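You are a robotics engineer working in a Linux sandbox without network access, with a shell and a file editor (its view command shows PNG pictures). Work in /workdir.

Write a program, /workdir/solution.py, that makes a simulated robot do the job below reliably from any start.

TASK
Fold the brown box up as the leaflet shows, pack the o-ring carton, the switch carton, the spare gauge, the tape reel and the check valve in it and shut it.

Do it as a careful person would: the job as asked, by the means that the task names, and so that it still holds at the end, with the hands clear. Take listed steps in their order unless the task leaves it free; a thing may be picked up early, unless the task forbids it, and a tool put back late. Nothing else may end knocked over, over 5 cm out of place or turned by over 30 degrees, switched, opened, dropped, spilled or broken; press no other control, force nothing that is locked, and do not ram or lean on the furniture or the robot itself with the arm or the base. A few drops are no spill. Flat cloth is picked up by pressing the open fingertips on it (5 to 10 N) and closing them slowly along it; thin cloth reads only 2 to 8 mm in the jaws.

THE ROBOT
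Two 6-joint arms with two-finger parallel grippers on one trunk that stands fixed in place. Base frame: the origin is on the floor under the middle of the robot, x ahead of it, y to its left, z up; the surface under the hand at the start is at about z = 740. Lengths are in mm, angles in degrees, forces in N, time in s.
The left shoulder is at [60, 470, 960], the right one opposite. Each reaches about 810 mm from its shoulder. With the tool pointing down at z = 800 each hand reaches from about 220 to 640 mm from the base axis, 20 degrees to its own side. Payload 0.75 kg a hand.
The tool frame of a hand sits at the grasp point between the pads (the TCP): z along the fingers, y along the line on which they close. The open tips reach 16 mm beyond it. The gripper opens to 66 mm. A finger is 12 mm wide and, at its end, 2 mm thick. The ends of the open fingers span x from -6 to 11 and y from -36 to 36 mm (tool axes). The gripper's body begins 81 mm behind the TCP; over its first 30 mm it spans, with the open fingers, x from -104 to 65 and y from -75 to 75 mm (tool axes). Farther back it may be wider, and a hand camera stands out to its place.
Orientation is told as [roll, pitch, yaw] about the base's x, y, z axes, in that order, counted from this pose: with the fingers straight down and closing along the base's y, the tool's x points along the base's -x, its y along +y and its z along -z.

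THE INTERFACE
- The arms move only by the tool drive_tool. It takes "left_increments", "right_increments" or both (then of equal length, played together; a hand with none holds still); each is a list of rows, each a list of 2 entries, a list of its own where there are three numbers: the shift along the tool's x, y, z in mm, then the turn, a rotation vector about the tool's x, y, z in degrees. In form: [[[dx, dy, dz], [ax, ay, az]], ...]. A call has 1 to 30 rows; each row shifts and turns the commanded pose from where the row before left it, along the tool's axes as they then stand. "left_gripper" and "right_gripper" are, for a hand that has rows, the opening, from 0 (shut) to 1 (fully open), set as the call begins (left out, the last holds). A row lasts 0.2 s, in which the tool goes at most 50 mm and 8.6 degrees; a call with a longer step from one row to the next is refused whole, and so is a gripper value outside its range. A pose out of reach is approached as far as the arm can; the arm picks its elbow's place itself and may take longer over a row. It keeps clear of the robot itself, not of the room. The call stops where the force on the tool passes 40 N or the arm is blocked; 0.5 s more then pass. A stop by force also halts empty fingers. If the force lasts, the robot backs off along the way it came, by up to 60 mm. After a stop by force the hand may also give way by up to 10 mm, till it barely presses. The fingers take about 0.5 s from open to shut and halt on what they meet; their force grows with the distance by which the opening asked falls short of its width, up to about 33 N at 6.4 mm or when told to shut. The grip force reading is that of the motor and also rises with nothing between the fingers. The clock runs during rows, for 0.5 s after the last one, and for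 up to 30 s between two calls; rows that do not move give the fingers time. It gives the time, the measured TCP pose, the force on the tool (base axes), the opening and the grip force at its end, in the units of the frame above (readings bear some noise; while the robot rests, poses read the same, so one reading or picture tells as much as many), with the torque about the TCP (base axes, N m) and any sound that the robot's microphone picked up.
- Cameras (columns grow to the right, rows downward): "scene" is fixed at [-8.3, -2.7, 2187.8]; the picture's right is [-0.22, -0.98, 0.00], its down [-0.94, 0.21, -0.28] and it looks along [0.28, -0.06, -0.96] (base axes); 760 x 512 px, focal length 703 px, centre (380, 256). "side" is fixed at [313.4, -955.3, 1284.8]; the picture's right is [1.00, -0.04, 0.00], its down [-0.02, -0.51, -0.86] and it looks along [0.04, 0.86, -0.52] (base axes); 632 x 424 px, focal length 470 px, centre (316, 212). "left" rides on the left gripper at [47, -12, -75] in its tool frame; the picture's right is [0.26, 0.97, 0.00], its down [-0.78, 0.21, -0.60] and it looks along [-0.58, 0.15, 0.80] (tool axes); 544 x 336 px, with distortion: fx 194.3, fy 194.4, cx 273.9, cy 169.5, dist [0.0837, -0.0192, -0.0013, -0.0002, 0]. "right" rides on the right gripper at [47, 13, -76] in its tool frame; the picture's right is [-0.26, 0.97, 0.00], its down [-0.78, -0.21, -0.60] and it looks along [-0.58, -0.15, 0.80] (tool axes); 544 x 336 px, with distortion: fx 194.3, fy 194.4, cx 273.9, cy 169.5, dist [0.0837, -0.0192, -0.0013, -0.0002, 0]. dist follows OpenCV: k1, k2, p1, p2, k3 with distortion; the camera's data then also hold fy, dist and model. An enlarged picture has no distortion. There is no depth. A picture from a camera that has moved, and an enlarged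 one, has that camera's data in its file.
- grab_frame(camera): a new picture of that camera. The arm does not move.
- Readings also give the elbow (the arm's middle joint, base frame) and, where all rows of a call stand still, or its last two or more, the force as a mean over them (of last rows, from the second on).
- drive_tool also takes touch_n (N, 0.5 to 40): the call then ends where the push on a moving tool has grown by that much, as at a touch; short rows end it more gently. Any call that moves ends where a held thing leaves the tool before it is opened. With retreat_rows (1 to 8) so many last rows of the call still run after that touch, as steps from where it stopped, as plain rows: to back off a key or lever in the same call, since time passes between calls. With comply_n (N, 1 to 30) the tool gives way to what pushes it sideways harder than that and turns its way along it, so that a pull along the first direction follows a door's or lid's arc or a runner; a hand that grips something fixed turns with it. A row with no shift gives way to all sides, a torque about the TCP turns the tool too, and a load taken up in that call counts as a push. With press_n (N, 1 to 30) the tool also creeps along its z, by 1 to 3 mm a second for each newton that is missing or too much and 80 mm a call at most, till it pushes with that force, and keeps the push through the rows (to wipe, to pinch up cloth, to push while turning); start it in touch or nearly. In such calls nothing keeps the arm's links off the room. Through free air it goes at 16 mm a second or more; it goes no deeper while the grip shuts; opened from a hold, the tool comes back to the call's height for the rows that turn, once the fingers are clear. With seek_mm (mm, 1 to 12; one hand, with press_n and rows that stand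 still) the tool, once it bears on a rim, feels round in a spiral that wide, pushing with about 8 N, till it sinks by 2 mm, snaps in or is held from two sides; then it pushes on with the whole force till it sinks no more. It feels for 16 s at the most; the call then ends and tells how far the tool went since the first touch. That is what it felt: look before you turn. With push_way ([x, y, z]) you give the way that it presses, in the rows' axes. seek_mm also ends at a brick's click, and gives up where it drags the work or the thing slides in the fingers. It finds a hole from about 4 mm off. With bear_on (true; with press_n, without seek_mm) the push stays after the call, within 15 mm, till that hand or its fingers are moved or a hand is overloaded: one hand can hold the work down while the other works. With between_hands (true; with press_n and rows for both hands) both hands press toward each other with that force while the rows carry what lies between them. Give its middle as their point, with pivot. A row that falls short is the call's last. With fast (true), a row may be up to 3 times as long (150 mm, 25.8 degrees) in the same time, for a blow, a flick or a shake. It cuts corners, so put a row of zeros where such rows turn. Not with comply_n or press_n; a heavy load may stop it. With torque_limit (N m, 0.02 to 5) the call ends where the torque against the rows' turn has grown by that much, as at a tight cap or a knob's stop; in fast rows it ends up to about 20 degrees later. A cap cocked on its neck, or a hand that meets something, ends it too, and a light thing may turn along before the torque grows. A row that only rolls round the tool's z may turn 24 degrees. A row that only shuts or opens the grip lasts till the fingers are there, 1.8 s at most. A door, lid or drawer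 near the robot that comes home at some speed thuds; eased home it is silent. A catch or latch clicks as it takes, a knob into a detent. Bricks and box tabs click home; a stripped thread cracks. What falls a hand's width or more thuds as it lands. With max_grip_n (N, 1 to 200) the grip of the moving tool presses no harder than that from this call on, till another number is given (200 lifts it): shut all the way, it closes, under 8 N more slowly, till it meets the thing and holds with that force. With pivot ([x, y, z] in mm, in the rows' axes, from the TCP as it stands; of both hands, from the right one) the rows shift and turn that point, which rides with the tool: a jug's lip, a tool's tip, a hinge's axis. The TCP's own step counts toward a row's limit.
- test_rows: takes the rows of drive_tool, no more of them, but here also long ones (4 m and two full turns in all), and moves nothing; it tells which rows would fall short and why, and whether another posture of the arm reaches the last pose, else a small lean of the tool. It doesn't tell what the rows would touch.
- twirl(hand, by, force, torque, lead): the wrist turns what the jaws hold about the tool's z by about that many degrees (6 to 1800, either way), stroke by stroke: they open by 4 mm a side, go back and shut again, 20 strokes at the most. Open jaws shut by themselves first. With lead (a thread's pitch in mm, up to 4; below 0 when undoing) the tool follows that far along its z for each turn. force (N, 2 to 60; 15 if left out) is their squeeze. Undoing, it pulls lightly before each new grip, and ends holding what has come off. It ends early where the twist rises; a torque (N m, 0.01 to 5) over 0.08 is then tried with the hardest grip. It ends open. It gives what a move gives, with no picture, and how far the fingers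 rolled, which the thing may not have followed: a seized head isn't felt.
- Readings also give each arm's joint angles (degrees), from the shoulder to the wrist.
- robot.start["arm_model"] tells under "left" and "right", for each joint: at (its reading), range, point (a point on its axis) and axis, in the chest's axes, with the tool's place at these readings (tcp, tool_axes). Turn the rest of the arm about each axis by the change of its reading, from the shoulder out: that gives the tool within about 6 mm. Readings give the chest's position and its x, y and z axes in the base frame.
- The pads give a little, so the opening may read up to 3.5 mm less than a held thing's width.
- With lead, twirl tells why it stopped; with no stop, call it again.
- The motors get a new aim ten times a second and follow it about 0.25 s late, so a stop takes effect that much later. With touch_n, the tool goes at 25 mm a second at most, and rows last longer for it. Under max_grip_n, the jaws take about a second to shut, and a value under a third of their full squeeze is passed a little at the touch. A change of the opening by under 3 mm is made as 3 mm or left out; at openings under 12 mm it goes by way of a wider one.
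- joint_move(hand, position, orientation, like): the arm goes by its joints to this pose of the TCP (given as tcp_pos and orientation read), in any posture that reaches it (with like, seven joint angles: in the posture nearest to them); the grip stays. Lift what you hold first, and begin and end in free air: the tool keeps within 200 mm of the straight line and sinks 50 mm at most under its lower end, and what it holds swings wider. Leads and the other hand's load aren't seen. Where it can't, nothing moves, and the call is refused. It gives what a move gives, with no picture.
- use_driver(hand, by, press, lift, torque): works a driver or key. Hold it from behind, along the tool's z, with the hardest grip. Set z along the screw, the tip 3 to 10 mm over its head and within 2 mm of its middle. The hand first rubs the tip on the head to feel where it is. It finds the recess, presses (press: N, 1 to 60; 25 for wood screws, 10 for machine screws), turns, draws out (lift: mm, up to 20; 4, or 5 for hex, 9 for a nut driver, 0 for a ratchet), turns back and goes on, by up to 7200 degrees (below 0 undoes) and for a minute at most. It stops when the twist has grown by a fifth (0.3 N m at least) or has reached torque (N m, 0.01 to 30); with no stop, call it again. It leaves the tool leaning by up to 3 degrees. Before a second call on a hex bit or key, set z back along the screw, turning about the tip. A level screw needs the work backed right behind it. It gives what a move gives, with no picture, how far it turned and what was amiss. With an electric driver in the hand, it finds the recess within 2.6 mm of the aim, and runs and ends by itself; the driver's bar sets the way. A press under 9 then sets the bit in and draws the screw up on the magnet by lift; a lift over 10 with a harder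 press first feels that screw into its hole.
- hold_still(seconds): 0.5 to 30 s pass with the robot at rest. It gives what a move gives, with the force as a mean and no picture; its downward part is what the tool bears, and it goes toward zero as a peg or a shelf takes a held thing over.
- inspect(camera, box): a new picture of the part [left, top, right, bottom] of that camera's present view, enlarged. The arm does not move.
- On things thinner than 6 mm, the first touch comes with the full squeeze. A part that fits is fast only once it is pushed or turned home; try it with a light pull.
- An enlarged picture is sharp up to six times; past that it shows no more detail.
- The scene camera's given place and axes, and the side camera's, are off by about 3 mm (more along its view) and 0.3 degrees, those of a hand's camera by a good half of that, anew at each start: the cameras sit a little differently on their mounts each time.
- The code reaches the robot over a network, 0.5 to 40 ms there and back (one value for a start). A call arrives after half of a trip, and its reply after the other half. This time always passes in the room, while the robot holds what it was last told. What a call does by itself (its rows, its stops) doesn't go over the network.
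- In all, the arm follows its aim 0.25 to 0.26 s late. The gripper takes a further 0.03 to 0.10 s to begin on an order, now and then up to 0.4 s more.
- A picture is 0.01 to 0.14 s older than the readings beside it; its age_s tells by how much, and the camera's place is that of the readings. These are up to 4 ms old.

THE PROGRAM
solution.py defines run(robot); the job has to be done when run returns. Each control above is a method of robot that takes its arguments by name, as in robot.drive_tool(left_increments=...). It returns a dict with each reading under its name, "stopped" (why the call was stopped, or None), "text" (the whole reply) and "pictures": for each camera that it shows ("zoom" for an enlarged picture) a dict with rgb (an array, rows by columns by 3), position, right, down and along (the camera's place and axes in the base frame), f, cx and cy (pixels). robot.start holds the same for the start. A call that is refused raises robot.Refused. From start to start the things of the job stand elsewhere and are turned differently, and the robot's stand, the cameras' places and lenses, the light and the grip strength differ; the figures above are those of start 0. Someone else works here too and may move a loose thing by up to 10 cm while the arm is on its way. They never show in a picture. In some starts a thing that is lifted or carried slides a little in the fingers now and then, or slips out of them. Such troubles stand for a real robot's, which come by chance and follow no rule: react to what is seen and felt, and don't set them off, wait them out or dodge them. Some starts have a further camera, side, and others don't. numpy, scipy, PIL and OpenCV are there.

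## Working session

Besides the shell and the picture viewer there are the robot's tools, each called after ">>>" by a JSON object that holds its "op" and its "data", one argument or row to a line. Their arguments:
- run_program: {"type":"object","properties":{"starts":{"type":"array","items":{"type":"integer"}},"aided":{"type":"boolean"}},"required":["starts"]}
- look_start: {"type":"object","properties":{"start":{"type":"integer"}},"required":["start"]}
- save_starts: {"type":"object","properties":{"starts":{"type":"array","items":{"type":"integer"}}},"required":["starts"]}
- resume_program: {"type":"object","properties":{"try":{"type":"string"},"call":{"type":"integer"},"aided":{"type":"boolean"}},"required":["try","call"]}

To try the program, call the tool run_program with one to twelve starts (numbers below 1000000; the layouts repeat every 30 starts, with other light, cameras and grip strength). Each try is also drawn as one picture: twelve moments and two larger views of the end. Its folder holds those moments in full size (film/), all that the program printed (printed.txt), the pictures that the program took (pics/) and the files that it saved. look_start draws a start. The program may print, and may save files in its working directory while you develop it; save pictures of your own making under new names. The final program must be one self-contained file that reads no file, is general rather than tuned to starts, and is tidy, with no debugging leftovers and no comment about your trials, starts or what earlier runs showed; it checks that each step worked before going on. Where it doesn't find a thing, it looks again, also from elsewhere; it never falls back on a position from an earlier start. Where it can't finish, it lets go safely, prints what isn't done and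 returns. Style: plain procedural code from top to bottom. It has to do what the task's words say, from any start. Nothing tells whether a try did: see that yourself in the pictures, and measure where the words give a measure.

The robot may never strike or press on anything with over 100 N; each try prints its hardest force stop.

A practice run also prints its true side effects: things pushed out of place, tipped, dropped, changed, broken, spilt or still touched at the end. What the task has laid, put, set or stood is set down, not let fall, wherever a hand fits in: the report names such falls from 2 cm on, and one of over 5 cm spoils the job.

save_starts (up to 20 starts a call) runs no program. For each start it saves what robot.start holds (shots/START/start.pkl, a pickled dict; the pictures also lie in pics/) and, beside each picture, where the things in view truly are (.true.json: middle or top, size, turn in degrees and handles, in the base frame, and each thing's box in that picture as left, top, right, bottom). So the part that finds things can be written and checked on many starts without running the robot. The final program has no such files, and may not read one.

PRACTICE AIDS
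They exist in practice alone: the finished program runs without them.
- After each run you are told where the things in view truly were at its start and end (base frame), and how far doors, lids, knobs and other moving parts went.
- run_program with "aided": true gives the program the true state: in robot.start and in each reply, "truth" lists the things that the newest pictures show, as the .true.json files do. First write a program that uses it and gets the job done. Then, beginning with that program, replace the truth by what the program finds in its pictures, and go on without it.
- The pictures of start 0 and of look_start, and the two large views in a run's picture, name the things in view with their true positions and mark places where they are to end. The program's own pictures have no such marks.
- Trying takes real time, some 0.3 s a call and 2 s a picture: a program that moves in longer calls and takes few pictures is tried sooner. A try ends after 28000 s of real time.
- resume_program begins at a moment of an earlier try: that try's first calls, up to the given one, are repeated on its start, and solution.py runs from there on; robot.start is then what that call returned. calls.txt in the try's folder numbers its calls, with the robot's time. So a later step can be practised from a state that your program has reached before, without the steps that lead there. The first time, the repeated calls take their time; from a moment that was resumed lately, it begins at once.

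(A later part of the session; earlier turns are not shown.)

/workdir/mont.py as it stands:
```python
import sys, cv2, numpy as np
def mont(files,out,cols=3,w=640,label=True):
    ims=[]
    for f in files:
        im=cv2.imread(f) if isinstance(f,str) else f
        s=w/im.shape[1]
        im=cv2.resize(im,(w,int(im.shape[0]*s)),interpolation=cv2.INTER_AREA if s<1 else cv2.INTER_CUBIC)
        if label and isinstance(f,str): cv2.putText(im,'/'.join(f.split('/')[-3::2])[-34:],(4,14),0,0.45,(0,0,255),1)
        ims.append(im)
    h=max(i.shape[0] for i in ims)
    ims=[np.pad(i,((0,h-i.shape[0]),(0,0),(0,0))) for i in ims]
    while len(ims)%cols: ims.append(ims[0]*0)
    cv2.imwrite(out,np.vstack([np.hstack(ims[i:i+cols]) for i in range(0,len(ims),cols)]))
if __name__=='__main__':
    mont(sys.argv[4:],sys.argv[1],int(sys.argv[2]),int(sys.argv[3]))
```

```bash
cd /workdir; cat plan.py see.py
```

```text
def hand_solid(width):
    """The faces of a hand's convex parts, their corners, and points all over them, in tool axes."""
    width = round(width / 11) * 11
    if width not in SOLIDS:
        parts = hand_hulls(np.zeros(3), np.eye(3), width)
        faces = [np.unique(ConvexHull(part).equations.round(3), axis=0) for part in parts]
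        grid = np.mgrid[-104:66:14, -75:76:15, -216:1:12].reshape(3, -1).T.astype(float)
        depth = np.min([(grid @ f[:, :3].T + f[:, 3]).max(1) for f in faces], 0)
        SOLIDS[width] = faces, np.vstack(parts), np.vstack(parts + [grid[(depth <= 1) & (depth > -11)]])
    return SOLIDS[width]


SOLIDS = {}


def room(pose, points):
    """How far a hand (place, axes, opening) is from the nearest of some points."""
    local = (points - pose[0]) @ pose[1]
    local = local[(abs(local - [-20, 0, -108]) < [145, 135, 168]).all(1)]
    if not len(local):
        return 60.0
    return min((local @ f[:, :3].T + f[:, 3]).max(1).min() for f in hand_solid(pose[2])[0])


def hand_points(poses):
    """Points all over a hand as it takes these poses."""
    points = np.vstack([p + hand_solid(width)[2] @ R.T for p, R, width in poses])
    return points[np.unique(np.round(points / 12) @ [1e6, 1e3, 1], return_index=True)[1]]


def panel_grid(name):
    corners = np.array(PANELS[name][3], float)
    grid = np.mgrid[-160:160:12, -200:350:12].reshape(2, -1).T
    rim = [np.linspace(a, b, int(np.linalg.norm(b - a) / 7) + 2) for a, b in zip(corners, np.roll(corners, -1, 0))]
    points = np.vstack(rim + [grid[within(name, grid, -4)]])
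    return np.column_stack([points, np.zeros(len(points))])


GRIDS = {name: panel_grid(name) for name in PANELS}


def card_points(box, names=PANELS):
    """Points on those parts of the named panels that stand off the table."""
    poses = placed(box)
    points = np.vstack([GRIDS[name] @ poses[name][0].T + poses[name][1] for name in names])
    return points[points[:, 2] > TABLE + 10]


def family(name):
    """A panel and all that hang on it."""
    return [name] + [n for child in PANELS if PANELS[child][0] == name for n in family(child)]


def shortfall(value, least, wanted):
    """0 for a margin as wide as wanted, 1 for the least that will do, and steeply more below that."""
    k = max(0.0, (wanted - value) / (wanted - least))
    return k * k if k <= 1 else 10 * k


def strain(hand, poses):
    """How near an arm comes to its limits, to its stand or to the table in a series of poses."""
    solved = [inverse(hand, p, R) for p, R, _ in poses]
    q, span = np.array([s[0] for s in solved]), max(s[1] for s in solved)
    corners = np.vstack([p + (lambda c: c[c[:, 2] < -1])(hand_solid(width)[1]) @ R.T for p, R, width in poses])
    return (shortfall(-span, -594, -555) + shortfall(-q[:, 1].max(), -68, -60)
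            + shortfall(q[:, 4].min(), 12, 25) + shortfall(-q[:, 4].max(), -121, -108)
            + shortfall(-abs(q[:, [3, 5]]).max(), -168, -150) + shortfall(-abs(np.diff(q, axis=0)).max(), -70, -25)
            + shortfall(np.maximum(corners[:, 0] - 175, corners[:, 2] - 855).min(), 0, 15)
            + shortfall(corners[:, 2].min() - TABLE, 5, 15))


def ranked(options, poses_of, obstacles):
    """Options (dislike, hand, ...) with their costs, best first; obstacles are (points, least, wanted)."""
    trials = [(option, poses_of(*option[1:])) for option in options]
    trials = sorted([(option[0] + strain(option[1], poses), option, poses) for option, poses in trials], key=lambda t: t[0])
    results, best = [], np.inf
    for cost, option, poses in trials:
        if cost > best + 1:
            break
        cost += sum(shortfall(min(room(pose, points) for pose in poses), least, wanted) for points, least, wanted in obstacles)
        results.append((cost, option[1:]))
        best = min(best, cost)
    return sorted(results, key=lambda r: r[0])


def around():
    """The things on the table, as an obstacle."""
    return np.vstack([np.zeros((1, 3))] + list(S.things.values())), 4, 20


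def opening(hand):
    return S.reply[hand + "_gripper_width"]


def note_mounts(start):
    """Each hand camera's pose in its tool's axes."""
    S.mount, S.slip = {}, {hand: np.zeros(3) for hand in HANDS}
    for hand in HANDS:
        (p, R), (axes, eye) = forward(hand, read_joints(hand))[:2], camera_of(start["pictures"][hand])
        S.mount[hand] = (R.T @ axes, R.T @ (eye - p))


def hand_view(hand):
    """A view from a hand's camera, with the joint angles at which it was taken."""
    reply = S.robot.grab_frame(camera=hand)
    heard(reply)
    picture = reply["pictures"][hand]
    axes, eye = camera_of(picture)
    R = Rotation.from_matrix(axes @ S.mount[hand][0].T).as_matrix()
    p = eye - R @ S.mount[hand][1]
    q = inverse(hand, p, R)[0]
    hulls = hand_hulls(*true_pose(hand, q), opening(hand))[:2] + arm_hulls(other(hand))
    view = view_of(picture, hand_camera(hand, q + S.offset[hand]), hulls)
    view.hand, view.q = hand, q
    return view


def hand_camera(hand, q):
    p, R = forward(hand, q)[:2]
    return R @ S.mount[hand][0], p + R @ (S.mount[hand][1] + S.slip[hand])


def scene_view(centre=None, half=0.0):
    """A view from the overhead camera: all of it, or enlarged about a place."""
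    if centre is None:
        reply = S.robot.grab_frame(camera="scene")
        S.scene = picture = reply["pictures"]["scene"]
    else:
        corners = project(S.scene, shifted(camera_of(S.scene), S.scene_error),
                          centre + half * np.array([[1, 0, 0], [0, 1, 0], [-1, 0, 0], [0, -1, 0]]))
        middle, radius = corners.mean(0), np.linalg.norm(corners - corners.mean(0), axis=1).max()
        limit = np.array(S.scene["rgb"].shape[1::-1])
        box = np.concatenate([np.clip(middle - radius, 0, limit - 20), np.clip(middle + radius, 20, limit)])
        reply = S.robot.inspect(camera="scene", box=box.astype(int).tolist())
        picture = reply["pictures"]["zoom"]
    heard(reply)
    view = view_of(picture, shifted(camera_of(picture), S.scene_error), arm_hulls("left") + arm_hulls("right"))
    view.hand = None
    return view


def from_above(view, image, z, step):
    """An image of a view laid out on a level plane; also the x and y of its rows and columns."""
    xs, ys = np.arange(100, 900, step), np.arange(-700, 700, step)
    grid = np.stack([*np.meshgrid(xs, ys, indexing="ij"), np.full((len(xs), len(ys)), z)], -1)
    pixels = project(view.picture, view.camera, grid.reshape(-1, 3)).reshape(len(xs), len(ys), 2)
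    return cv2.remap(image, pixels.astype(np.float32), None, cv2.INTER_LINEAR), xs, ys


def search_box(view):
    """Find the box, folded as it is known to be, anywhere on the table."""
    score, xs, ys = from_above(view, view.brown, TABLE, 4.0)
    score, best = np.pad(score, 100), (-np.inf,)
    for yaw in range(0, 360, 3):
        shape = np.zeros((201, 201), np.uint8)
        for name, (R, t) in placed({**S.box, "x": 0, "y": 0, "yaw": yaw}).items():
            corners = np.array(PANELS[name][3]) @ R[:2, :2].T + t[:2]
            cv2.fillConvexPoly(shape, np.round(corners[:, ::-1] / 4 + 100).astype(np.int32), 1)
        pattern = 2.0 * shape - cv2.dilate(shape, np.ones((9, 9)))
        _, value, _, (column, row) = cv2.minMaxLoc(cv2.matchTemplate(score, pattern.astype(np.float32), cv2.TM_CCORR))
        best = max(best, (value / abs(pattern).sum(), xs[row], ys[column], yaw))
    S.box.update(x=best[1], y=best[2], yaw=best[3])
    return best[0] > 0.5


def correct(hand, change):
    """Take a hand's joints to be off by so much more."""
    arm = S.arm[hand]
    loaded = inverse(hand, *arm.goal[:2])[0] + change
    S.offset[hand] = S.offset[hand] + change
    arm.goal = (*forward(hand, loaded)[:2], arm.goal[2])


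def fit_box(views, spreads, reaches):
    """Fit the named measures of the box to views, and with them the joints of the hands that took them."""
    names, before = list(spreads), dict(S.box)

    def model(numbers):
        box = {**before, **{name: before[name] + change for name, change in zip(names, numbers)}}
        return box, [hand_camera(view.hand, view.q + S.offset[view.hand] + slack) if view.hand else shifted(view.camera, slack)
                     for view, slack in zip(views, numbers[len(names):].reshape(-1, 6))]
    slack = [[0.15, 0.3, 0.3, 0.6, 0.6, 0.6] if view.hand else [0.01, 0.01, 0.01, 0.2, 0.2, 0.2] for view in views]
    numbers, doubt, agree = fit(views, model, [*spreads.values(), *np.ravel(slack)], reaches)
    S.box, cameras = model(numbers)
    seen(views, cameras, numbers[len(names):], agree)
    for view, slack in zip(views, numbers[len(names):].reshape(-1, 6)):
        if view.hand:
            correct(view.hand, slack)
    return agree


def outline_fits(view, poses):
    """How well the box's outline covers the brown in a view and leaves the table free, in square mm."""
    shape = np.zeros(view.brown.shape, np.uint8)
    for name, (R, t) in poses.items():
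        corners = np.array(PANELS[name][3], float) @ R[:, :2].T + t
        cv2.fillConvexPoly(shape, np.round(project(view.picture, view.camera, corners) * 8).astype(np.int32), 1, shift=3)
    return view.brown[shape > 0].sum() * (np.linalg.norm(view.camera[1] - box_point(0, 0)) / view.picture["f"]) ** 2


def scan(views, name, low, high):
    """Set a fold to the angle at which the outline and edges of all that hangs on it fit best."""
    angles, scores = np.arange(low, high + 1, 2.0), []
    for angle in angles:
        poses = placed({**S.box, name: angle})
        scores.append(sum(outline_fits(view, poses) / 16 + sum(len(found[1]) for found in find_edges(view, view.camera, poses, 2, family(name)))
                          for view in views) - 0.1 * abs(angle - S.box[name]))
    S.box[name] = angles[np.argmax(np.convolve(np.pad(scores, 1, "edge"), [1, 2, 1], "valid"))]


def bent():
    return [name for name in list(PANELS)[1:] if S.box[name]]


def look_over(*changed):
    """With the hands out of the way, see from above where the box lies and how these folds stand."""
    park()
    poses = placed(S.box)
    points = np.vstack([GRIDS[name] @ R.T + t for name, (R, t) in poses.items()])
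    middle = (points.min(0) + points.max(0)) / 2
    views = [scene_view(middle, np.linalg.norm(points - middle, axis=1).max() + 10)]
    spreads = {"x": 8, "y": 8, "yaw": 3, **{name: 10 if name in changed else 2 for name in bent()}}
    fit_box(views, spreads, (16, 10, 6, 3))
    if changed:
        R, t = placed(S.box)[changed[0]]
        views.append(scene_view(R @ GRIDS[changed[0]].mean(0) + t, 150))
    for name in changed:
        scan(views, name, -70 if "ear" in name else 0.01, S.box[name] + 40)
    return fit_box(views, spreads, (4, 3, 2))


def look_close(*hands):
    """Bring these hands and the box to agree, by the hands' own cameras."""
    return fit_box([hand_view(hand) for hand in hands], {"x": 1.5, "y": 1.5, "yaw": 0.4, **dict.fromkeys(bent(), 3)}, (10, 6, 4, 3))


def seen(views, cameras, slack=None, agree=None):
    pass


def finger_slip(hand, views):
    """How far a hand's camera sits off its stated place, from the outline of the open fingertips."""
    points, along = [], []
    for s in (1, -1):
        corners = np.array([(10.1, s * 45.2, -22), (6.5, s * 33, 0), (-4, s * 33, 0), (-11.8, s * 35.1, -22)])
        for a, b in zip(corners, corners[1:]):
            points += list(np.linspace(a, b, 12)[2:-2])
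            along += [s * unit(a - b)] * 8
    points, picture, (axes, eye) = np.array(points), views[0].picture, S.mount[hand]
    bright = np.max([view.picture["rgb"].max(2) for view in views], 0).astype(np.float32)
    dark = np.clip(1.25 - 1.5 * bright / np.median(bright[:100]), 0, 1)
    slip = np.zeros(3)
    for reach in (14, 8, 4, 3):
        pixels, normal = normals(picture, (axes, eye + slip), points, np.array(along))
        pixels, good = edge_near(dark, pixels, normal, reach)
        slip = least_squares(lambda d: np.r_[((project(picture, (axes, eye + d), points) - pixels) * normal).sum(1)[good], d / 8],
                             slip, loss="soft_l1", f_scale=0.5).x
    return slip


def park(hands=HANDS):
    """Take hands up and out to their own sides."""
    poses = {hand: (np.array([330.0, -SENSE[hand] * 560, 1020.0]), lean(SENSE[hand] * 10, 5)) for hand in hands}
    away = [hand for hand in hands if np.linalg.norm(S.arm[hand].goal[0] - poses[hand][0]) > 40]
    for hand in away:
        rise(hand)
    if away:
        drive({hand: swing(hand, poses[hand]) for hand in away})


def rise(hand, height=830.0):
    p = S.arm[hand].goal[0]
    if p[2] < height - 1:
        move(hand, (p, None, np.zeros(3)), p + (height - p[2]) * UP, wait=0)


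def calibrate():
    """Find the blank, and learn from it how far the joints and cameras are off."""
    S.scene_error, S.box = np.zeros(6), flat_box(0, 0, 0)
    park()
    if not any(search_box(scene_view()) for _ in range(3)):
        raise Trouble("the blank is not to be seen")
    fit_box([scene_view()], {"x": 10, "y": 10, "yaw": 4}, (10, 6, 3, 2))
    overhead, views = scene_view(box_point(0, 70), 330), []
    for hand in HANDS:
        s = -SENSE[hand]
        for x, y, z, facing, azimuth, tilt in ((330, 280, 880, -50, 0, 0), (480, 210, 850, -115, -45, 15), (440, 60, 860, -90, -10, 25),
                                               (310, 70, 850, -15, -90, 20), (330, 150, 890, -45, 135, 15), (380, 200, 830, -75, -100, 25)):
            R = lean(s * azimuth, tilt, s * (azimuth - facing))
            drive({hand: swing(hand, (np.array([x, s * y + 0.5 * S.box["y"], z]), R))}, {hand: 66}, wait=4)
            views.append(hand_view(hand))
        S.slip[hand] = finger_slip(hand, views[-6:])
        park([hand])

    def model(numbers):
        offset = dict(zip(HANDS, (numbers[3:9], numbers[9:15])))
        box = flat_box(*(numbers[:3] + [S.box[name] for name in POSE]))
        return box, [hand_camera(view.hand, view.q + offset[view.hand]) for view in views]
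    numbers, _, agree = fit(views, model, [8, 8, 0.6] + [1, 1.5, 1.5, 3, 3, 3] * 2, (36, 30, 22, 14, 8, 5, 3, 3))
    S.box, cameras = model(numbers)
    seen(views, cameras)
    if sum(agree.values()) < 600:
        raise Trouble("the hand cameras do not show the blank")
    correct("left", numbers[3:9])
    correct("right", numbers[9:15])
    S.scene_error = fit([overhead], lambda numbers: (S.box, [shifted(overhead.camera, numbers)]),
                        [0.3, 0.3, 0.3, 3, 3, 6], (30, 20, 10, 5, 3))[0]
```

```bash
cd /workdir; cat ops.py dev.py solution.py
```

```text
SHIFTS = {"side+": (-70, -35, 0, 35, 70), "side-": (-70, -35, 0, 35, 70), "inner": (-22, 0, 22),
          "wing+": (-45, -20, 10), "wing-": (-10, 20, 45), "flap": (-50, 0, 50)}
WIDTH = {"side+": 52.9, "side-": 52.9, "inner": 51.2, "wing+": 44.5, "wing-": 44.5, "flap": 44.5}
REST = np.zeros(3)


def sprung(angle):
    """Where a crease comes to rest after being bent this far."""
    return max(0.0, 0.58 * angle - 8)


def crease(name, shift=0.0):
    """A point on a crease, so far along it from the panel's middle; the ways out, up and along."""
    parent, point, way, _ = PANELS[name]
    R, t = placed(S.box)[parent]
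    out, middle = np.array([*way, 0.0]), GRIDS[name].mean(0)
    along = np.cross(out, UP)
    place = np.array([*point, 0.0])
    return R @ (place + along * ((middle - place) @ along + shift)) + t, R @ out, R[:, 2], R @ along


def raised(pose, height=55.0):
    return (pose[0] + height * UP, *pose[1:])


def slants(shifts):
    """Ways for either hand to stand across a crease, each with how much it is disliked."""
    return [((slant / 45) ** 2 + (shift / 90) ** 2, hand, shift, slant, flip)
            for hand in HANDS for shift in shifts for slant in range(-35, 36, 7) for flip in (1, -1)]


def others_than(name):
    return card_points(S.box, [n for n in PANELS if n not in family(name)]), 0, 12


def go(poses, grips=None):
    """Bring hands from where they wait to poses over the work."""
    drive({hand: swing(hand, raised(pose, 40)[:2]) + line((pose[0] + 40 * UP, pose[1], REST), (*pose[:2], REST), 20)
           for hand, pose in poses.items()}, {hand: pose[2] for hand, pose in poses.items()}, wait=3)


def pinch_pose(name, shift, slant, flip, angle, width):
    """One fingertip just inside a crease, the other beyond the panel's edge and turned up by an angle."""
    point, out, up, along = crease(name, shift)
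    tip = point - 7 * out + (1.5 + 5 * abs(np.sin(np.radians(slant)))) * up
    T = turn(along, angle)
    return tip + T @ out * width / 2, T @ frame(turn(out, slant) @ -up, flip * out), width


def plan_pinch(name):
    def poses(hand, *way):
        flat = pinch_pose(name, *way, -2.6, 66)
        return [raised(flat), flat] + [pinch_pose(name, *way, angle, 55) for angle in (21, 42)]
    options = [((slant / 10) ** 2 + (shift / 150) ** 2, hand, shift, slant, flip) for hand in HANDS
               for shift in SHIFTS[name] for slant in (-12, -8, -4, 0, 4, 8, 12) for flip in (1, -1)]
    return ranked(options, poses, [around(), others_than(name)])[0]


def pinch(name):
    """Start a flat panel: pinch it between its edge and its crease, and roll it up."""
    cost, (hand, *way) = plan_pinch(name)
    note("pinch", name, round(cost, 2), hand, way)

    def at(angle, width, push):
        return (*pinch_pose(name, *way, angle, width)[:2], -push * UP)
    span, trim = min(66, WIDTH[name] + 14), 0.0
    flat = -np.degrees(3 / span)
    go({hand: raised(pinch_pose(name, *way, flat, span), 30)})
    look_close(hand)
    move(hand, raised(at(flat, span, 0), 6), pace=8)
    settle(hand)
    move(hand, at(flat, span, 0), at(flat, span, 16), pace=4)
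    for _ in range(3):
        y = where(hand)[1][:, 1]
        high = np.degrees(np.arcsin(y[2] * np.sign(y @ crease(name)[1]))) - flat
        if abs(high) < 0.35:
            break
        trim -= np.clip(high, -2, 2)
        move(hand, at(flat + trim, span, 16))
    drive({hand: [at(flat + trim, WIDTH[name] + 7, 16)] * 6}, {hand: 30}, max_grip_n=12)
    width = opening(hand)
    show(hand, "shut %.1f %.1f" % (trim, high))
    if width > WIDTH[name] - 6:
        move(hand, *[at(angle + trim * (1 - angle / 42), width - angle / 12, 16 - angle / 6) for angle in range(0, 43, 3)], pace=6)
        show(hand, "rolled")
        S.box[name] = sprung(42) if opening(hand) > WIDTH[name] - 12 else 0.0
    p = S.arm[hand].goal[0]
    move(hand, (p + 3 * UP, None, REST), grip=min(66, opening(hand) + 6), pace=6, wait=0)
    move(hand, p + 10 * UP, p + 60 * UP, grip=66, pace=12, wait=0)


def hold_pose(hand, x, y, veer, tilt, roll):
    """Shut fingers standing on the card at a place given in the box's axes."""
    p = box_point(x, y, 3 + 3 * np.sin(np.radians(tilt)))
    away = p - SHOULDER[hand]
    return p, lean(np.degrees(np.arctan2(away[1], away[0])) + veer, tilt, roll), 0


def stands(hand, places):
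    """Ways for a hand to stand on these places, each with how much it is disliked."""
    return [((tilt / 60) ** 2 + (veer / 80) ** 2, hand, x, y, veer, tilt, roll) for x, y in places
            for veer in (-40, -20, 0, 20, 40) for tilt in (15, 25, 35, 45) for roll in (-90, 0, 90)]


def plan_hold(hand, places, card, partner):
    """How a hand can hold the box down, clear of the card and of the other hand."""
    def poses(*option):
        return [raised(hold_pose(*option)), hold_pose(*option)]
    return ranked(stands(hand, places), poses, [around(), (card, 2, 12), (hand_points(partner), 25, 60)])[0]


def plan_pair(options, poses_of, obstacles, places, card):
    """The best way for one hand to work while the other holds the box down."""
    ways, pairs = ranked(options, poses_of, obstacles), []
    for hand in HANDS:
        for cost, way in [w for w in ways if w[1][0] == hand][:3]:
            more, hold = plan_hold(other(hand), places, card, poses_of(*way))
            pairs.append((cost + more, way, hold))
    return min(pairs, key=lambda pair: pair[0])


def hold_down(hold, force):
    hand, (p, R, _) = hold[0], hold_pose(*hold)
    move(hand, (p + 8 * UP, R), pace=12, wait=0)
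    move(hand, p, (p, R, -force * UP), pace=4)


def let_go(hand):
    p = S.arm[hand].goal[0]
    move(hand, (p, None, REST), p + 8 * UP, p + 60 * UP, pace=12, wait=0)


def between(goal, k):
    """The box, part of the way from how it is to a goal."""
    return {**S.box, **{name: S.box[name] + k * (value - S.box[name]) for name, value in goal.items()}}


def drag(x, y, yaw):
    """Slide the box over the table under the fingertips of both hands."""
    goal = {"x": x, "y": y, "yaw": S.box["yaw"] + wrap(yaw - S.box["yaw"])}
    front = HANDS[int(np.cos(np.radians(S.box["yaw"])) > 0)]

    def spot(k, place):
        R, t = placed(between(goal, k))["base"]
        return R @ [*place, 0] + t

    def poses(hand, *hold):
        p, R, _ = hold_pose(hand, *hold)
        return [(p + spot(k, hold[:2]) - spot(0, hold[:2]) + z * UP, R, 0) for k, z in ((0, 55), (0, 0), (0.5, 0), (1, 0))]
    holds = {}
    for hand, places in ((front, [(0, -30)]), (other(front), [(0, 190)])):
        holds[hand] = ranked(stands(hand, places), poses, [around(), (card_points(S.box), 2, 12)])[0][1]
    note("drag", goal, holds)
    go({hand: raised(hold_pose(*hold), 40) for hand, hold in holds.items()})
    paths = {}
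    for hand, hold in holds.items():
        p, R, _ = hold_pose(*hold)
        way = [p + spot(k, hold[1:3]) - spot(0, hold[1:3]) for k in np.linspace(0, 1, 21)]
        paths[hand] = [(p, R, -6 * UP)] + [(b, R, 2.8 * unit(b - a) - 6 * UP) for a, b in zip(way, way[1:])]
    drive({hand: route(hand, [path[0][0] + 6 * UP], 12) for hand, path in paths.items()}, wait=0)
    drive({hand: route(hand, [path[0][0], path[0]], 4) for hand, path in paths.items()}, wait=1)
    drive({hand: route(hand, path[1:], 30) for hand, path in paths.items()})
    drive({hand: route(hand, [(path[-1][0], None, REST), path[-1][0] + 8 * UP, path[-1][0] + 60 * UP], 12) for hand, path in paths.items()}, wait=0)
    S.box.update(goal)


def bend_pose(name, box, shift, slant, flip, lap):
    """The outer finger behind a panel of the box as it would stand, lapping the panel's edge."""
    _, point, way, _ = PANELS[name]
    R, t = placed(box)[name]
    way, middle = np.array([*way, 0.0]), GRIDS[name].mean(0)
    along, out = np.cross(way, UP), placed(box)["base"][0] @ way
    edge = R @ (np.array([*point, -1.5]) + along * (middle @ along + shift) + WIDTH[name] * way) + t
    tip = edge - lap * (UP if R @ way @ out > 0 else R @ way)
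    tip[2] = max(tip[2], TABLE + 4) + 5 * abs(np.sin(np.radians(slant)))
    return tip - 33 * out, frame(turn(out, slant) @ -UP, flip * out), 66


def plan_bend(name, goal):
    root = next(iter(goal))
    states = [between(goal, k) for k in np.linspace(0, 1, 5)]
    card = np.vstack([card_points(box) for box in states])
    y0 = 0 if PANELS[root][0] == "base" else 215
    places = [(x, y0 + y) for x in (-60, 0, 60) for y in (-60, 60)]

    def poses(hand, *way):
        path = [bend_pose(name, box, *way, 10) for box in states]
        return [raised(path[0])] + path
    return plan_pair(slants((-40, 0, 40)), poses, [around(), others_than(root)], places, card)


def bend(name, goal):
    """With the box held down, push a panel by its edge till the creases stand at the goal's angles."""
    cost, (hand, *way), hold = plan_bend(name, goal)
    note("bend", name, round(cost, 2), hand, way, hold)
    root = next(iter(goal))
    go({hand: raised(bend_pose(name, S.box, *way, 0), 25), hold[0]: raised(hold_pose(*hold), 60)})
    look_close(hand)
    hold_down(hold, 15)
    hinge, out, _, along = crease(root)

    def at(k, lap, effort=1.0):
        box = between(goal, k)
        p, R, _ = bend_pose(name, box, *way, lap)
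        arm = p + 33 * out - hinge
        arm -= (arm @ along) * along
        push = (1.0 * box[root] + 15) * np.cross(along, arm) / (arm @ arm) - 2.2 * max(0.0, unit(arm) @ out) * out
        return p, R, effort * push
    lap = min(14, bend_pose(name, S.box, 0, 0, 1, 0)[0][2] - TABLE - 3)
    p, R, _ = at(0, lap)
    move(hand, (p + 7 * out + 25 * UP, R), p + 7 * out, pace=8)
    move(hand, at(0, lap, 0), *[at(k, lap) for k in np.linspace(0, 0.5, 16)], pace=4)
    move(hand, *[at(k, lap) for k in np.linspace(0.5, 1, 16)], pace=4)
    for _ in range(4):
        p, R, push = S.arm[hand].goal
        high = where(hand)[0][2] - p[2]
        show(hand, "press %.1f" % push[2])
        if high < 1 or push[2] < -22:
            break
        move(hand, (p, R, push - min(7.0, 2.5 * high) * UP))
    snap("far", 150, hand)
    move(hand, *[at(k, lap, max(0.0, 2.5 * k - 1.5)) for k in np.linspace(1, 0.35, 10)], pace=8, wait=0)
    move(hand, S.arm[hand].goal[0] + 5 * out, S.arm[hand].goal[0] + 5 * out + 50 * UP, pace=12, wait=0)
    let_go(hold[0])
    S.box.update({crease: sprung(angle) for crease, angle in goal.items()})


FINGER = np.array([(x, y, -z) for z in range(0, 45, 3) for x in (-6 - 0.27 * z, 0, 6 + 0.35 * z) for y in (0, 2 + 0.4 * z)])


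def touch(name, box, spot, finger):
    """Where a fingertip is when it stands over a spot of a panel and the finger just meets the outer face."""
    R, t = placed(box)[name]
    local = finger @ R + [*spot, 0]
    return R @ [*spot, -1.5 - local[within(name, local, 1), 2].max()] + t


def ear_pose(name, hand, veer, tilt, flip, angle, width):
    """Fingers astride an ear that stands at an angle, leaning along it away from their shoulder."""
    side = PANELS[name][0]
    sx, sy = np.sign(GRIDS[name].mean(0)[:2])
    R, t = placed({**S.box, name: angle, side: 90})[name]
    p = R @ [sx * 132, sy * (83.25 + 46), 0] + t
    across = placed({**S.box, name: max(angle, -15), side: 90})[name][0][:, 2]
    away = p - SHOULDER[hand]
    z = lean(np.degrees(np.arctan2(away[1], away[0])) + veer, tilt)[:, 2]
    return p, frame(z - (z @ across) * across, flip * across), width


def plan_ear(name, far):
    def poses(*way):
        first = ear_pose(name, *way, S.box[name], 36)
        return [raised(first), first] + [ear_pose(name, *way, angle, 11) for angle in np.linspace(max(S.box[name], -15), far, 9)]
    options = [((tilt / 30) ** 2, hand, veer, tilt, flip) for hand in HANDS
               for veer, tilt in [(0, 0)] + [(v, t) for v in (-40, 0, 40) for t in (12, 24)] for flip in (1, -1)]
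    card = np.vstack([card_points({**S.box, name: angle}) for angle in (S.box[name], 60, 120)])
    return plan_pair(options, poses, [around(), others_than(PANELS[name][0])], [(x, y) for x in (-55, 0, 55) for y in (-55, 0, 55)], card)


def fold_ear(name, far):
    """With the box held down, take an ear between the fingers and turn it well past square so that it stays."""
    cost, way, hold = plan_ear(name, far)
    hand, side = way[0], PANELS[name][0]
    note("ear", name, round(cost, 2), way, hold)

    def at(angle, effort):
        return (*ear_pose(name, *way, angle, 0)[:2], effort * placed({**S.box, name: angle})[name][0][:, 2])
    lie = crease(side)[1] * 45 * np.cos(np.radians(S.box[side]))
    p, R, _ = at(S.box[name], 0)
    go({hand: (p + lie + 50 * UP, R, 36), hold[0]: raised(hold_pose(*hold), 70)})
    look_close(hand)
    hold_down(hold, 12)
    p, R, _ = at(S.box[name], 0)
    first = max(S.box[name], -15)
    move(hand, (p + lie + 25 * UP, R), p + lie, at(first, 0), pace=8, wait=1)
    move(hand, grip=5.5, wait=7)
    show(hand, "forked")
    move(hand, *[at(angle, np.clip(angle / 150, 0.2, 0.5)) for angle in np.linspace(first, far, 26)], pace=8)
    snap("far", 150, hand)
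    move(hand, *[at(angle, 0) for angle in np.linspace(far, 88, 12)], pace=8, wait=0)
    p = S.arm[hand].goal[0]
    move(hand, grip=0, wait=4, max_grip_n=10)
    hinge, _, _, along = crease(side)
    T = turn(along, 9)
    move(hand, (hinge + T @ (p - hinge), T @ S.arm[hand].goal[1], -2 * UP), pace=2)
    show(hand, "pressed")
    move(hand, (S.arm[hand].goal[0], None, REST), grip=16, wait=2)
    move(hand, p + 6 * UP, p + 60 * UP, pace=12, wait=0)
    let_go(hold[0])
    S.box.update({name: 87.0, side: 90.0})


# How the front wall rolls: its own angle, that of each of the two creases above it, and the hand's tilt.
ROLL = np.array([(0, 8, 40), (20, 12, 40), (58, 19, 40), (88, 28, 40), (91, 48, 38), (91, 66, 18), (91, 78, 0)], float)


def roll_state(k):
    front, upper, tilt = (np.interp(k, range(len(ROLL)), column) for column in ROLL.T)
    lead = max(0.0, 1 - k / 2) * S.box["inner"] / 2
    return {**S.box, "front": front, "rim": upper - lead, "inner": upper + lead}, tilt


def roll_pose(shift, slant, flip, k, width=None):
    """The inner finger on the inner wall's outer face and, without a width, the outer one behind the front wall."""
    box, tilt = roll_state(k)
    R, t = placed(box)["inner"]
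    hinge, out, _, along = crease("front")
    T, wall = turn(along, -tilt), -R[:, 1]
    back = turn(along, 22 - tilt) @ UP
    edge = R @ [shift, -197.5, -1.5] + t
    tip = edge - 15 * back + 2 * T @ out if np.cross(wall, back) @ along > 0 else edge - np.interp(k, (3, 4, 6), (15, 18, 13)) * wall
    tip -= back * min(0.0, tip[2] - TABLE - 3)
    if width is None:
        inward = placed(box)["front"][0][:, 2]
        width = min(60.0, 6 - ((tip - hinge) @ inward + 1.5) / (T @ out @ inward))
    return tip + T @ out * width / 2, T @ frame(turn(out, slant) @ -UP, flip * out), width, R[:, 2]


def plan_roll():
    def poses(hand, *way):
        path = [roll_pose(*way, k, width)[:3] for k, width in ((0, 0), (1, 0), (2, 60), (3, 60), (4, None), (5, None), (6, None))]
        return [raised(path[0])] + path
    card = np.vstack([card_points(roll_state(k)[0]) for k in (0, 3, 4)])
    options = [((slant / 12) ** 2 + (shift / 60) ** 2, hand, shift, slant, flip)
               for hand in HANDS for shift in (-20, 0, 20) for slant in (-12, -6, 0, 6, 12) for flip in (1, -1)]
    return plan_pair(options, poses, [around(), others_than("front")], [(x, y) for x in (-40, 0, 40) for y in (30, 60)], card)


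def roll_front():
    """With the box held down, raise the front wall, roll the inner wall over the ears and squeeze its tabs home."""
    cost, (hand, *way), hold = plan_roll()
    note("roll", round(cost, 2), hand, way, hold)
    out = crease("front")[1]

    def at(k, width, effort=1.0):
        p, R, _, push = roll_pose(*way, k, width)
        return p, R, effort * (1.0 * push - 2.0 * max(0.0, 1 - k / 2) * out)
    p, R, _ = at(0, 0)
    go({hand: (p + 10 * out + 40 * UP, R, 0), hold[0]: raised(hold_pose(*hold), 70)})
    look_close(hand)
    hold_down(hold, 15)
    p, R, _ = at(0, 0)
    move(hand, (p + 10 * out + 20 * UP, R), p + 10 * out, pace=8)
    move(hand, at(0, 0, 0), *[at(k, 0) for k in np.linspace(0, 1.6, 20)], pace=4)
    for k, width in ((1.7, 15), (1.8, 30), (1.9, 45), (2, 60)):
        move(hand, at(k, width), pace=8, grip=width, wait=1)
    snap("open", 150, hand)
    move(hand, *[at(k, 60) for k in np.linspace(2, 3, 16)], pace=5)
    snap("3", 150, hand)
    for k in (3.3, 3.6, 4, 4.33, 4.67, 5, 5.33, 5.67, 6):
        move(hand, at(k, None, 0.5), pace=4, grip=roll_pose(*way, k)[2], wait=1)
        if k in (4, 5, 6):
            snap(str(k), 150, hand)
    p = at(6, None)[0]
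    p += out * ((crease("front")[0] - 3.4 * out - p) @ out)
    move(hand, (p - 3 * UP, None, REST), pace=3, grip=0, wait=7, max_grip_n=25)
    snap("shut", 150, hand)
    move(hand, p, p, p + 60 * UP, pace=10, grip=30, wait=0)
    let_go(hold[0])
    S.box.update({name: 90.0 for name in ("front", "rim", "inner", "side+", "side-", "front ear+", "front ear-")})
import pickle,json,time
np.set_printoptions(precision=1,suppress=True,linewidth=170)
TR={}
def heard(r):
    for t in r.get('truth',[]): TR[t['name']]=t
    for l in r['text'].split('\n'):
        if not l.startswith(('time_s','left_','right_','chest','left joints allow','right joints allow','taken','stops so far')) and 'times;' not in l: print('  !!',l[:200])
SHORT={'right side':'side+','left side':'side-','right front ear':'front ear+','left front ear':'front ear-','right back ear':'back ear+','left back ear':'back ear-','front wall':'front','wall top':'rim','inner wall':'inner','back wall':'back','lid':'lid','lid flap':'flap','right lid wing':'wing+','left lid wing':'wing-'}
AB=lambda n:''.join(w[0] for w in n[:-1].split()).upper()+n[-1] if n[-1] in '+-' else n
def true_angles(): return {SHORT[n[10:]]:t['now'] for n,t in TR.items() if 'now' in t}
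def angles(): return ' '.join('%s=%.0f'%(AB(n),a) for n,a in true_angles().items() if abs(a)>1)
def show(h,tag=''):
    p,R=where(h); b=TR.get('brown box',{}); g=S.arm[h].goal
    print(tag,h[0],'d',p-g[0],'rot',np.degrees(rotvec(R@g[1].T)),'F',np.array(S.reply.get(h+'_mean force',S.reply[h+'_contact_force'])),'w',S.reply[h+'_gripper_width'],S.reply[h+'_grasp_force'],'|',angles())
def proj(pic,P):
    D=np.asarray(P,float)-np.asarray(pic['position']); z=D@pic['along']
    return pic['cx']+pic['f']*(D@pic['right'])/z,pic['cy']+pic['f']*(D@pic['down'])/z
CAMS={}
def zoom(cam,P,half):
    if cam not in CAMS: CAMS[cam]=S.robot.start['pictures'].get(cam) or S.robot.grab_frame(camera=cam)['pictures'][cam]
    pic=CAMS[cam]; P=np.array(P,float); u,v=proj(pic,P); w=pic['f']*half/np.linalg.norm(P-pic['position']); H,W=pic['rgb'].shape[:2]
    r=S.robot.inspect(camera=cam,box=[int(max(0,u-w)),int(max(0,v-w*.67)),int(min(W,u+w)),int(min(H,v+w*.67))]); heard(r)
    return r['pictures']['zoom']
NS=[0]
def snap(tag,half=170,hand=None):
    NS[0]+=1; im=np.ascontiguousarray(zoom('side',(S.arm[hand].goal[0]+box_point(0,0,30))/2 if hand else box_point(0,0,30),half)['rgb'][...,::-1]); im=cv2.resize(im,(600,400),interpolation=cv2.INTER_AREA)
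    cv2.putText(im,tag,(4,18),0,.6,(0,0,255),2); cv2.imwrite('snap%02d.png'%NS[0],im)
    if hand: show(hand,tag)
    else: print(tag,angles())
def overlay(view,camera,box,reach=3,scale=None):
    scale=scale or (2 if view.picture['rgb'].shape[1]<600 else 1)
    im=view.picture['rgb'].copy(); im[np.isnan(view.card),2]+=40
    im=cv2.resize(im,None,fx=scale,fy=scale,interpolation=cv2.INTER_CUBIC); poses=placed(box)
    for name,(R,t) in poses.items():
        P=np.c_[np.array(PANELS[name][3],float),np.zeros(len(PANELS[name][3]))]; P[:,2]=1.5*np.sign((camera[1]-t)@R[:,2])
        P=np.concatenate([np.linspace(a,b,14) for a,b in zip(P,np.roll(P,-1,0))])@R.T+t
        ok=((P-camera[1])@camera[0][:,2]>20)&(first_hit(poses,camera[1],P,name)>.97)
        px=(project(view.picture,camera,P)+.5)*scale-.5
        for a,b,o,o2 in zip(px,px[1:],ok,ok[1:]):
            if o and o2 and abs(a).max()<5000 and abs(b).max()<5000: cv2.line(im,tuple((a*16).astype(int)),tuple((b*16).astype(int)),(0,255,0),1,cv2.LINE_AA,4)
    for name,local,px,n in find_edges(view,camera,poses,reach):
        for p in px: cv2.circle(im,tuple(((p+.5)*scale-.5).round().astype(int)),1,(255,0,0),-1)
    return im
def sheet(ims,cols,name='v/a.png',width=None):
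    if width: ims=[cv2.resize(i,(width,int(i.shape[0]*width/i.shape[1])),interpolation=cv2.INTER_AREA) for i in ims]
    h=max(i.shape[0] for i in ims); w=max(i.shape[1] for i in ims); out=np.zeros((h*-(-len(ims)//cols),w*cols,3),np.uint8)
    for k,i in enumerate(ims): out[k//cols*h:k//cols*h+i.shape[0],k%cols*w:k%cols*w+i.shape[1]]=i
    cv2.imwrite(name,out[...,::-1])
NV=[0]
def seen(views,cameras,slack=None,agree=None):
    NV[0]+=1; sheet([overlay(v,c,S.box) for v,c in zip(views,cameras)],min(3,len(views)),'look%02d.jpg'%NV[0],660)
    b=TR.get('brown box'); ta=true_angles()
    if b: print('look%02d'%NV[0],''.join((v.hand or 's')[0] for v in views),sum(agree.values()) if agree else '',np.concatenate([np.zeros(0)]+[k for v,k in zip(views,slack.reshape(-1,6)) if v.hand]) if slack is not None else '','err',np.array([S.box['x']-b['centre'][0],S.box['y']-b['centre'][1],wrap(S.box['yaw']-b['yaw'])]),' '.join('%s=%.0f(%.0f)'%(AB(n),S.box[n],ta.get(n,0)) for n in list(PANELS)[1:] if abs(S.box[n])>1.5 or abs(ta.get(n,0))>1.5))
class Counted:
    def __init__(s,robot,n=0): s.r,s.n,s.start,s.Refused=robot,n,robot.start,robot.Refused
    def __getattr__(s,k):
        def f(**a):
            r=getattr(s.r,k)(**a); s.n+=1; return r
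        return f
def save(tag):
    d=dict(vars(S)); r=d.pop('robot'); pickle.dump((d,TR,CAMS,r.n),open(f'state_{tag}.pkl','wb')); print('== saved',tag,'at call',r.n)
def load(robot,run,tag):
    d,t,c,n=pickle.load(open(f'/workdir/runs/{run}/state_{tag}.pkl','rb')); vars(S).update(d); TR.update(t); CAMS.update(c); S.robot=Counted(robot,n)

def true_things():
    S.things={}
    for n,t in TR.items():
        if not n.startswith('brown'):
            g=np.mgrid[-.5:.51:.25,-.5:.51:.25,-.5:.51:.5].reshape(3,-1).T*t['size']; S.things[n]=g@rot_z(np.radians(t['yaw'])).T+t['centre']
def note(*a): print(*a)
def why(hand,poses):
    solved=[inverse(hand,p,R) for p,R,_ in poses]; q=np.array([s[0] for s in solved])
    c=np.vstack([p+(lambda c:c[c[:,2]<-1])(hand_solid(w)[1])@R.T for p,R,w in poses])
    return 'span %.0f lift %.0f pitch %.0f..%.0f r4 %.0f..%.0f r6 %.0f..%.0f jump %.0f plat %.0f tab %.0f'%(max(s[1] for s in solved),q[:,1].max(),q[:,4].min(),q[:,4].max(),q[:,3].min(),q[:,3].max(),q[:,5].min(),q[:,5].max(),abs(np.diff(q,axis=0)).max(),np.maximum(c[:,0]-175,c[:,2]-855).min(),c[:,2].min()-TABLE)
for f in ('core','box','plan','see','ops','dev'): exec(open(f'/workdir/{f}.py').read())
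def run(robot):
    load(robot,'042_start11','inner')
    roll_front(); look_over(); snap('end')
    save('front')
```

```bash
cd /workdir; ls runs | tail -12; ls runs/044_start11; cat runs/044_start11/printed.txt | cut -c1-260; python3 mont.py v/a.png 3 600 runs/044_start11/snap*.png
```

```text
033_start11
034_start11
035_start11
036_start11
037_start11
038_start11
039_start11
040_start11
041_start11
042_start11
043_start11
044_start11
calls.txt
film
film.png
look01.jpg
look02.jpg
look03.jpg
pics
printed.txt
snap01.png
snap02.png
snap03.png
snap04.png
snap05.png
snap06.png
snap07.png
solution.py
state_front.pkl
roll 11.6 left [0, 0, 1] ('right', 0, 60, 40, 45, 0)
look01 l 43 [-0.   0.2  0.   0.2  0.1  0. ] err [-2.6  2.4  0.5] S+=85(87) S-=86(85) FE+=87(81) FE-=87(81) BE+=87(80) BE-=85(81) inner=10(9)
open l d [ 2.9 -0.1  1.8] rot [ 0.2 -0.2  0.2] F [-0.8  4.6  0.8] w 59.9 0.0 | FE+=85 S+=85 front=60 BE+=80 rim=12 inner=24 FE-=84 S-=85 BE-=81
3 l d [ 1.3  2.  -1.1] rot [ 0.7  0.1 -0.1] F [-3.4  6.2  3.2] w 59.9 0.0 | FE+=99 S+=85 front=91 BE+=80 rim=18 inner=31 FE-=97 S-=85 BE-=81
4 l d [ 2.  -1.4  3. ] rot [-0.2 -0.5  0. ] F [-2.   1.8  5.1] w 56.7 0.4 | FE+=102 S+=84 front=91 BE+=80 rim=55 inner=32 FE-=100 S-=85 BE-=81
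5 l d [ 2.9 -4.4  6. ] rot [-0.9 -0.8 -0. ] F [-2.9  2.7  6.5] w 43.2 1.6 | FE+=95 S+=86 front=91 BE+=80 rim=61 inner=56 FE-=95 S-=85 BE-=81
  !! stopped in row 3 (left hand): the held thing left the tool; the commanded pose is now the measured one
6 l d [0. 0. 0.] rot [0. 0. 0.] F [-0.7  2.4  0.1] w 30.2 2.1 | FE+=90 S+=88 front=88 BE+=80 rim=80 inner=63 FE-=90 S-=85 BE-=81
shut l d [ 3.8 -4.7  9.3] rot [-1.  -0.8  0.1] F [ 2.8 -3.7  3.7] w 15.9 21.6 | FE+=90 S+=89 front=89 BE+=80 rim=86 inner=78 FE-=90 S-=85 BE-=80
look02 s 191 [] err [-2.4  3.4  0.3] S+=87(89) S-=90(89) FE+=90(87) FE-=90(87) BE+=87(80) BE-=85(80) front=90(51) rim=90(47) inner=90(40)
look03 s 193 [] err [-2.2  3.4  0.2] S+=87(89) S-=90(89) FE+=90(87) FE-=90(87) BE+=87(80) BE-=85(80) front=90(51) rim=90(47) inner=90(40)
end FE+=87 S+=89 front=51 BE+=80 rim=47 inner=40 FE-=87 S-=89 BE-=80
== saved front at call 266
```

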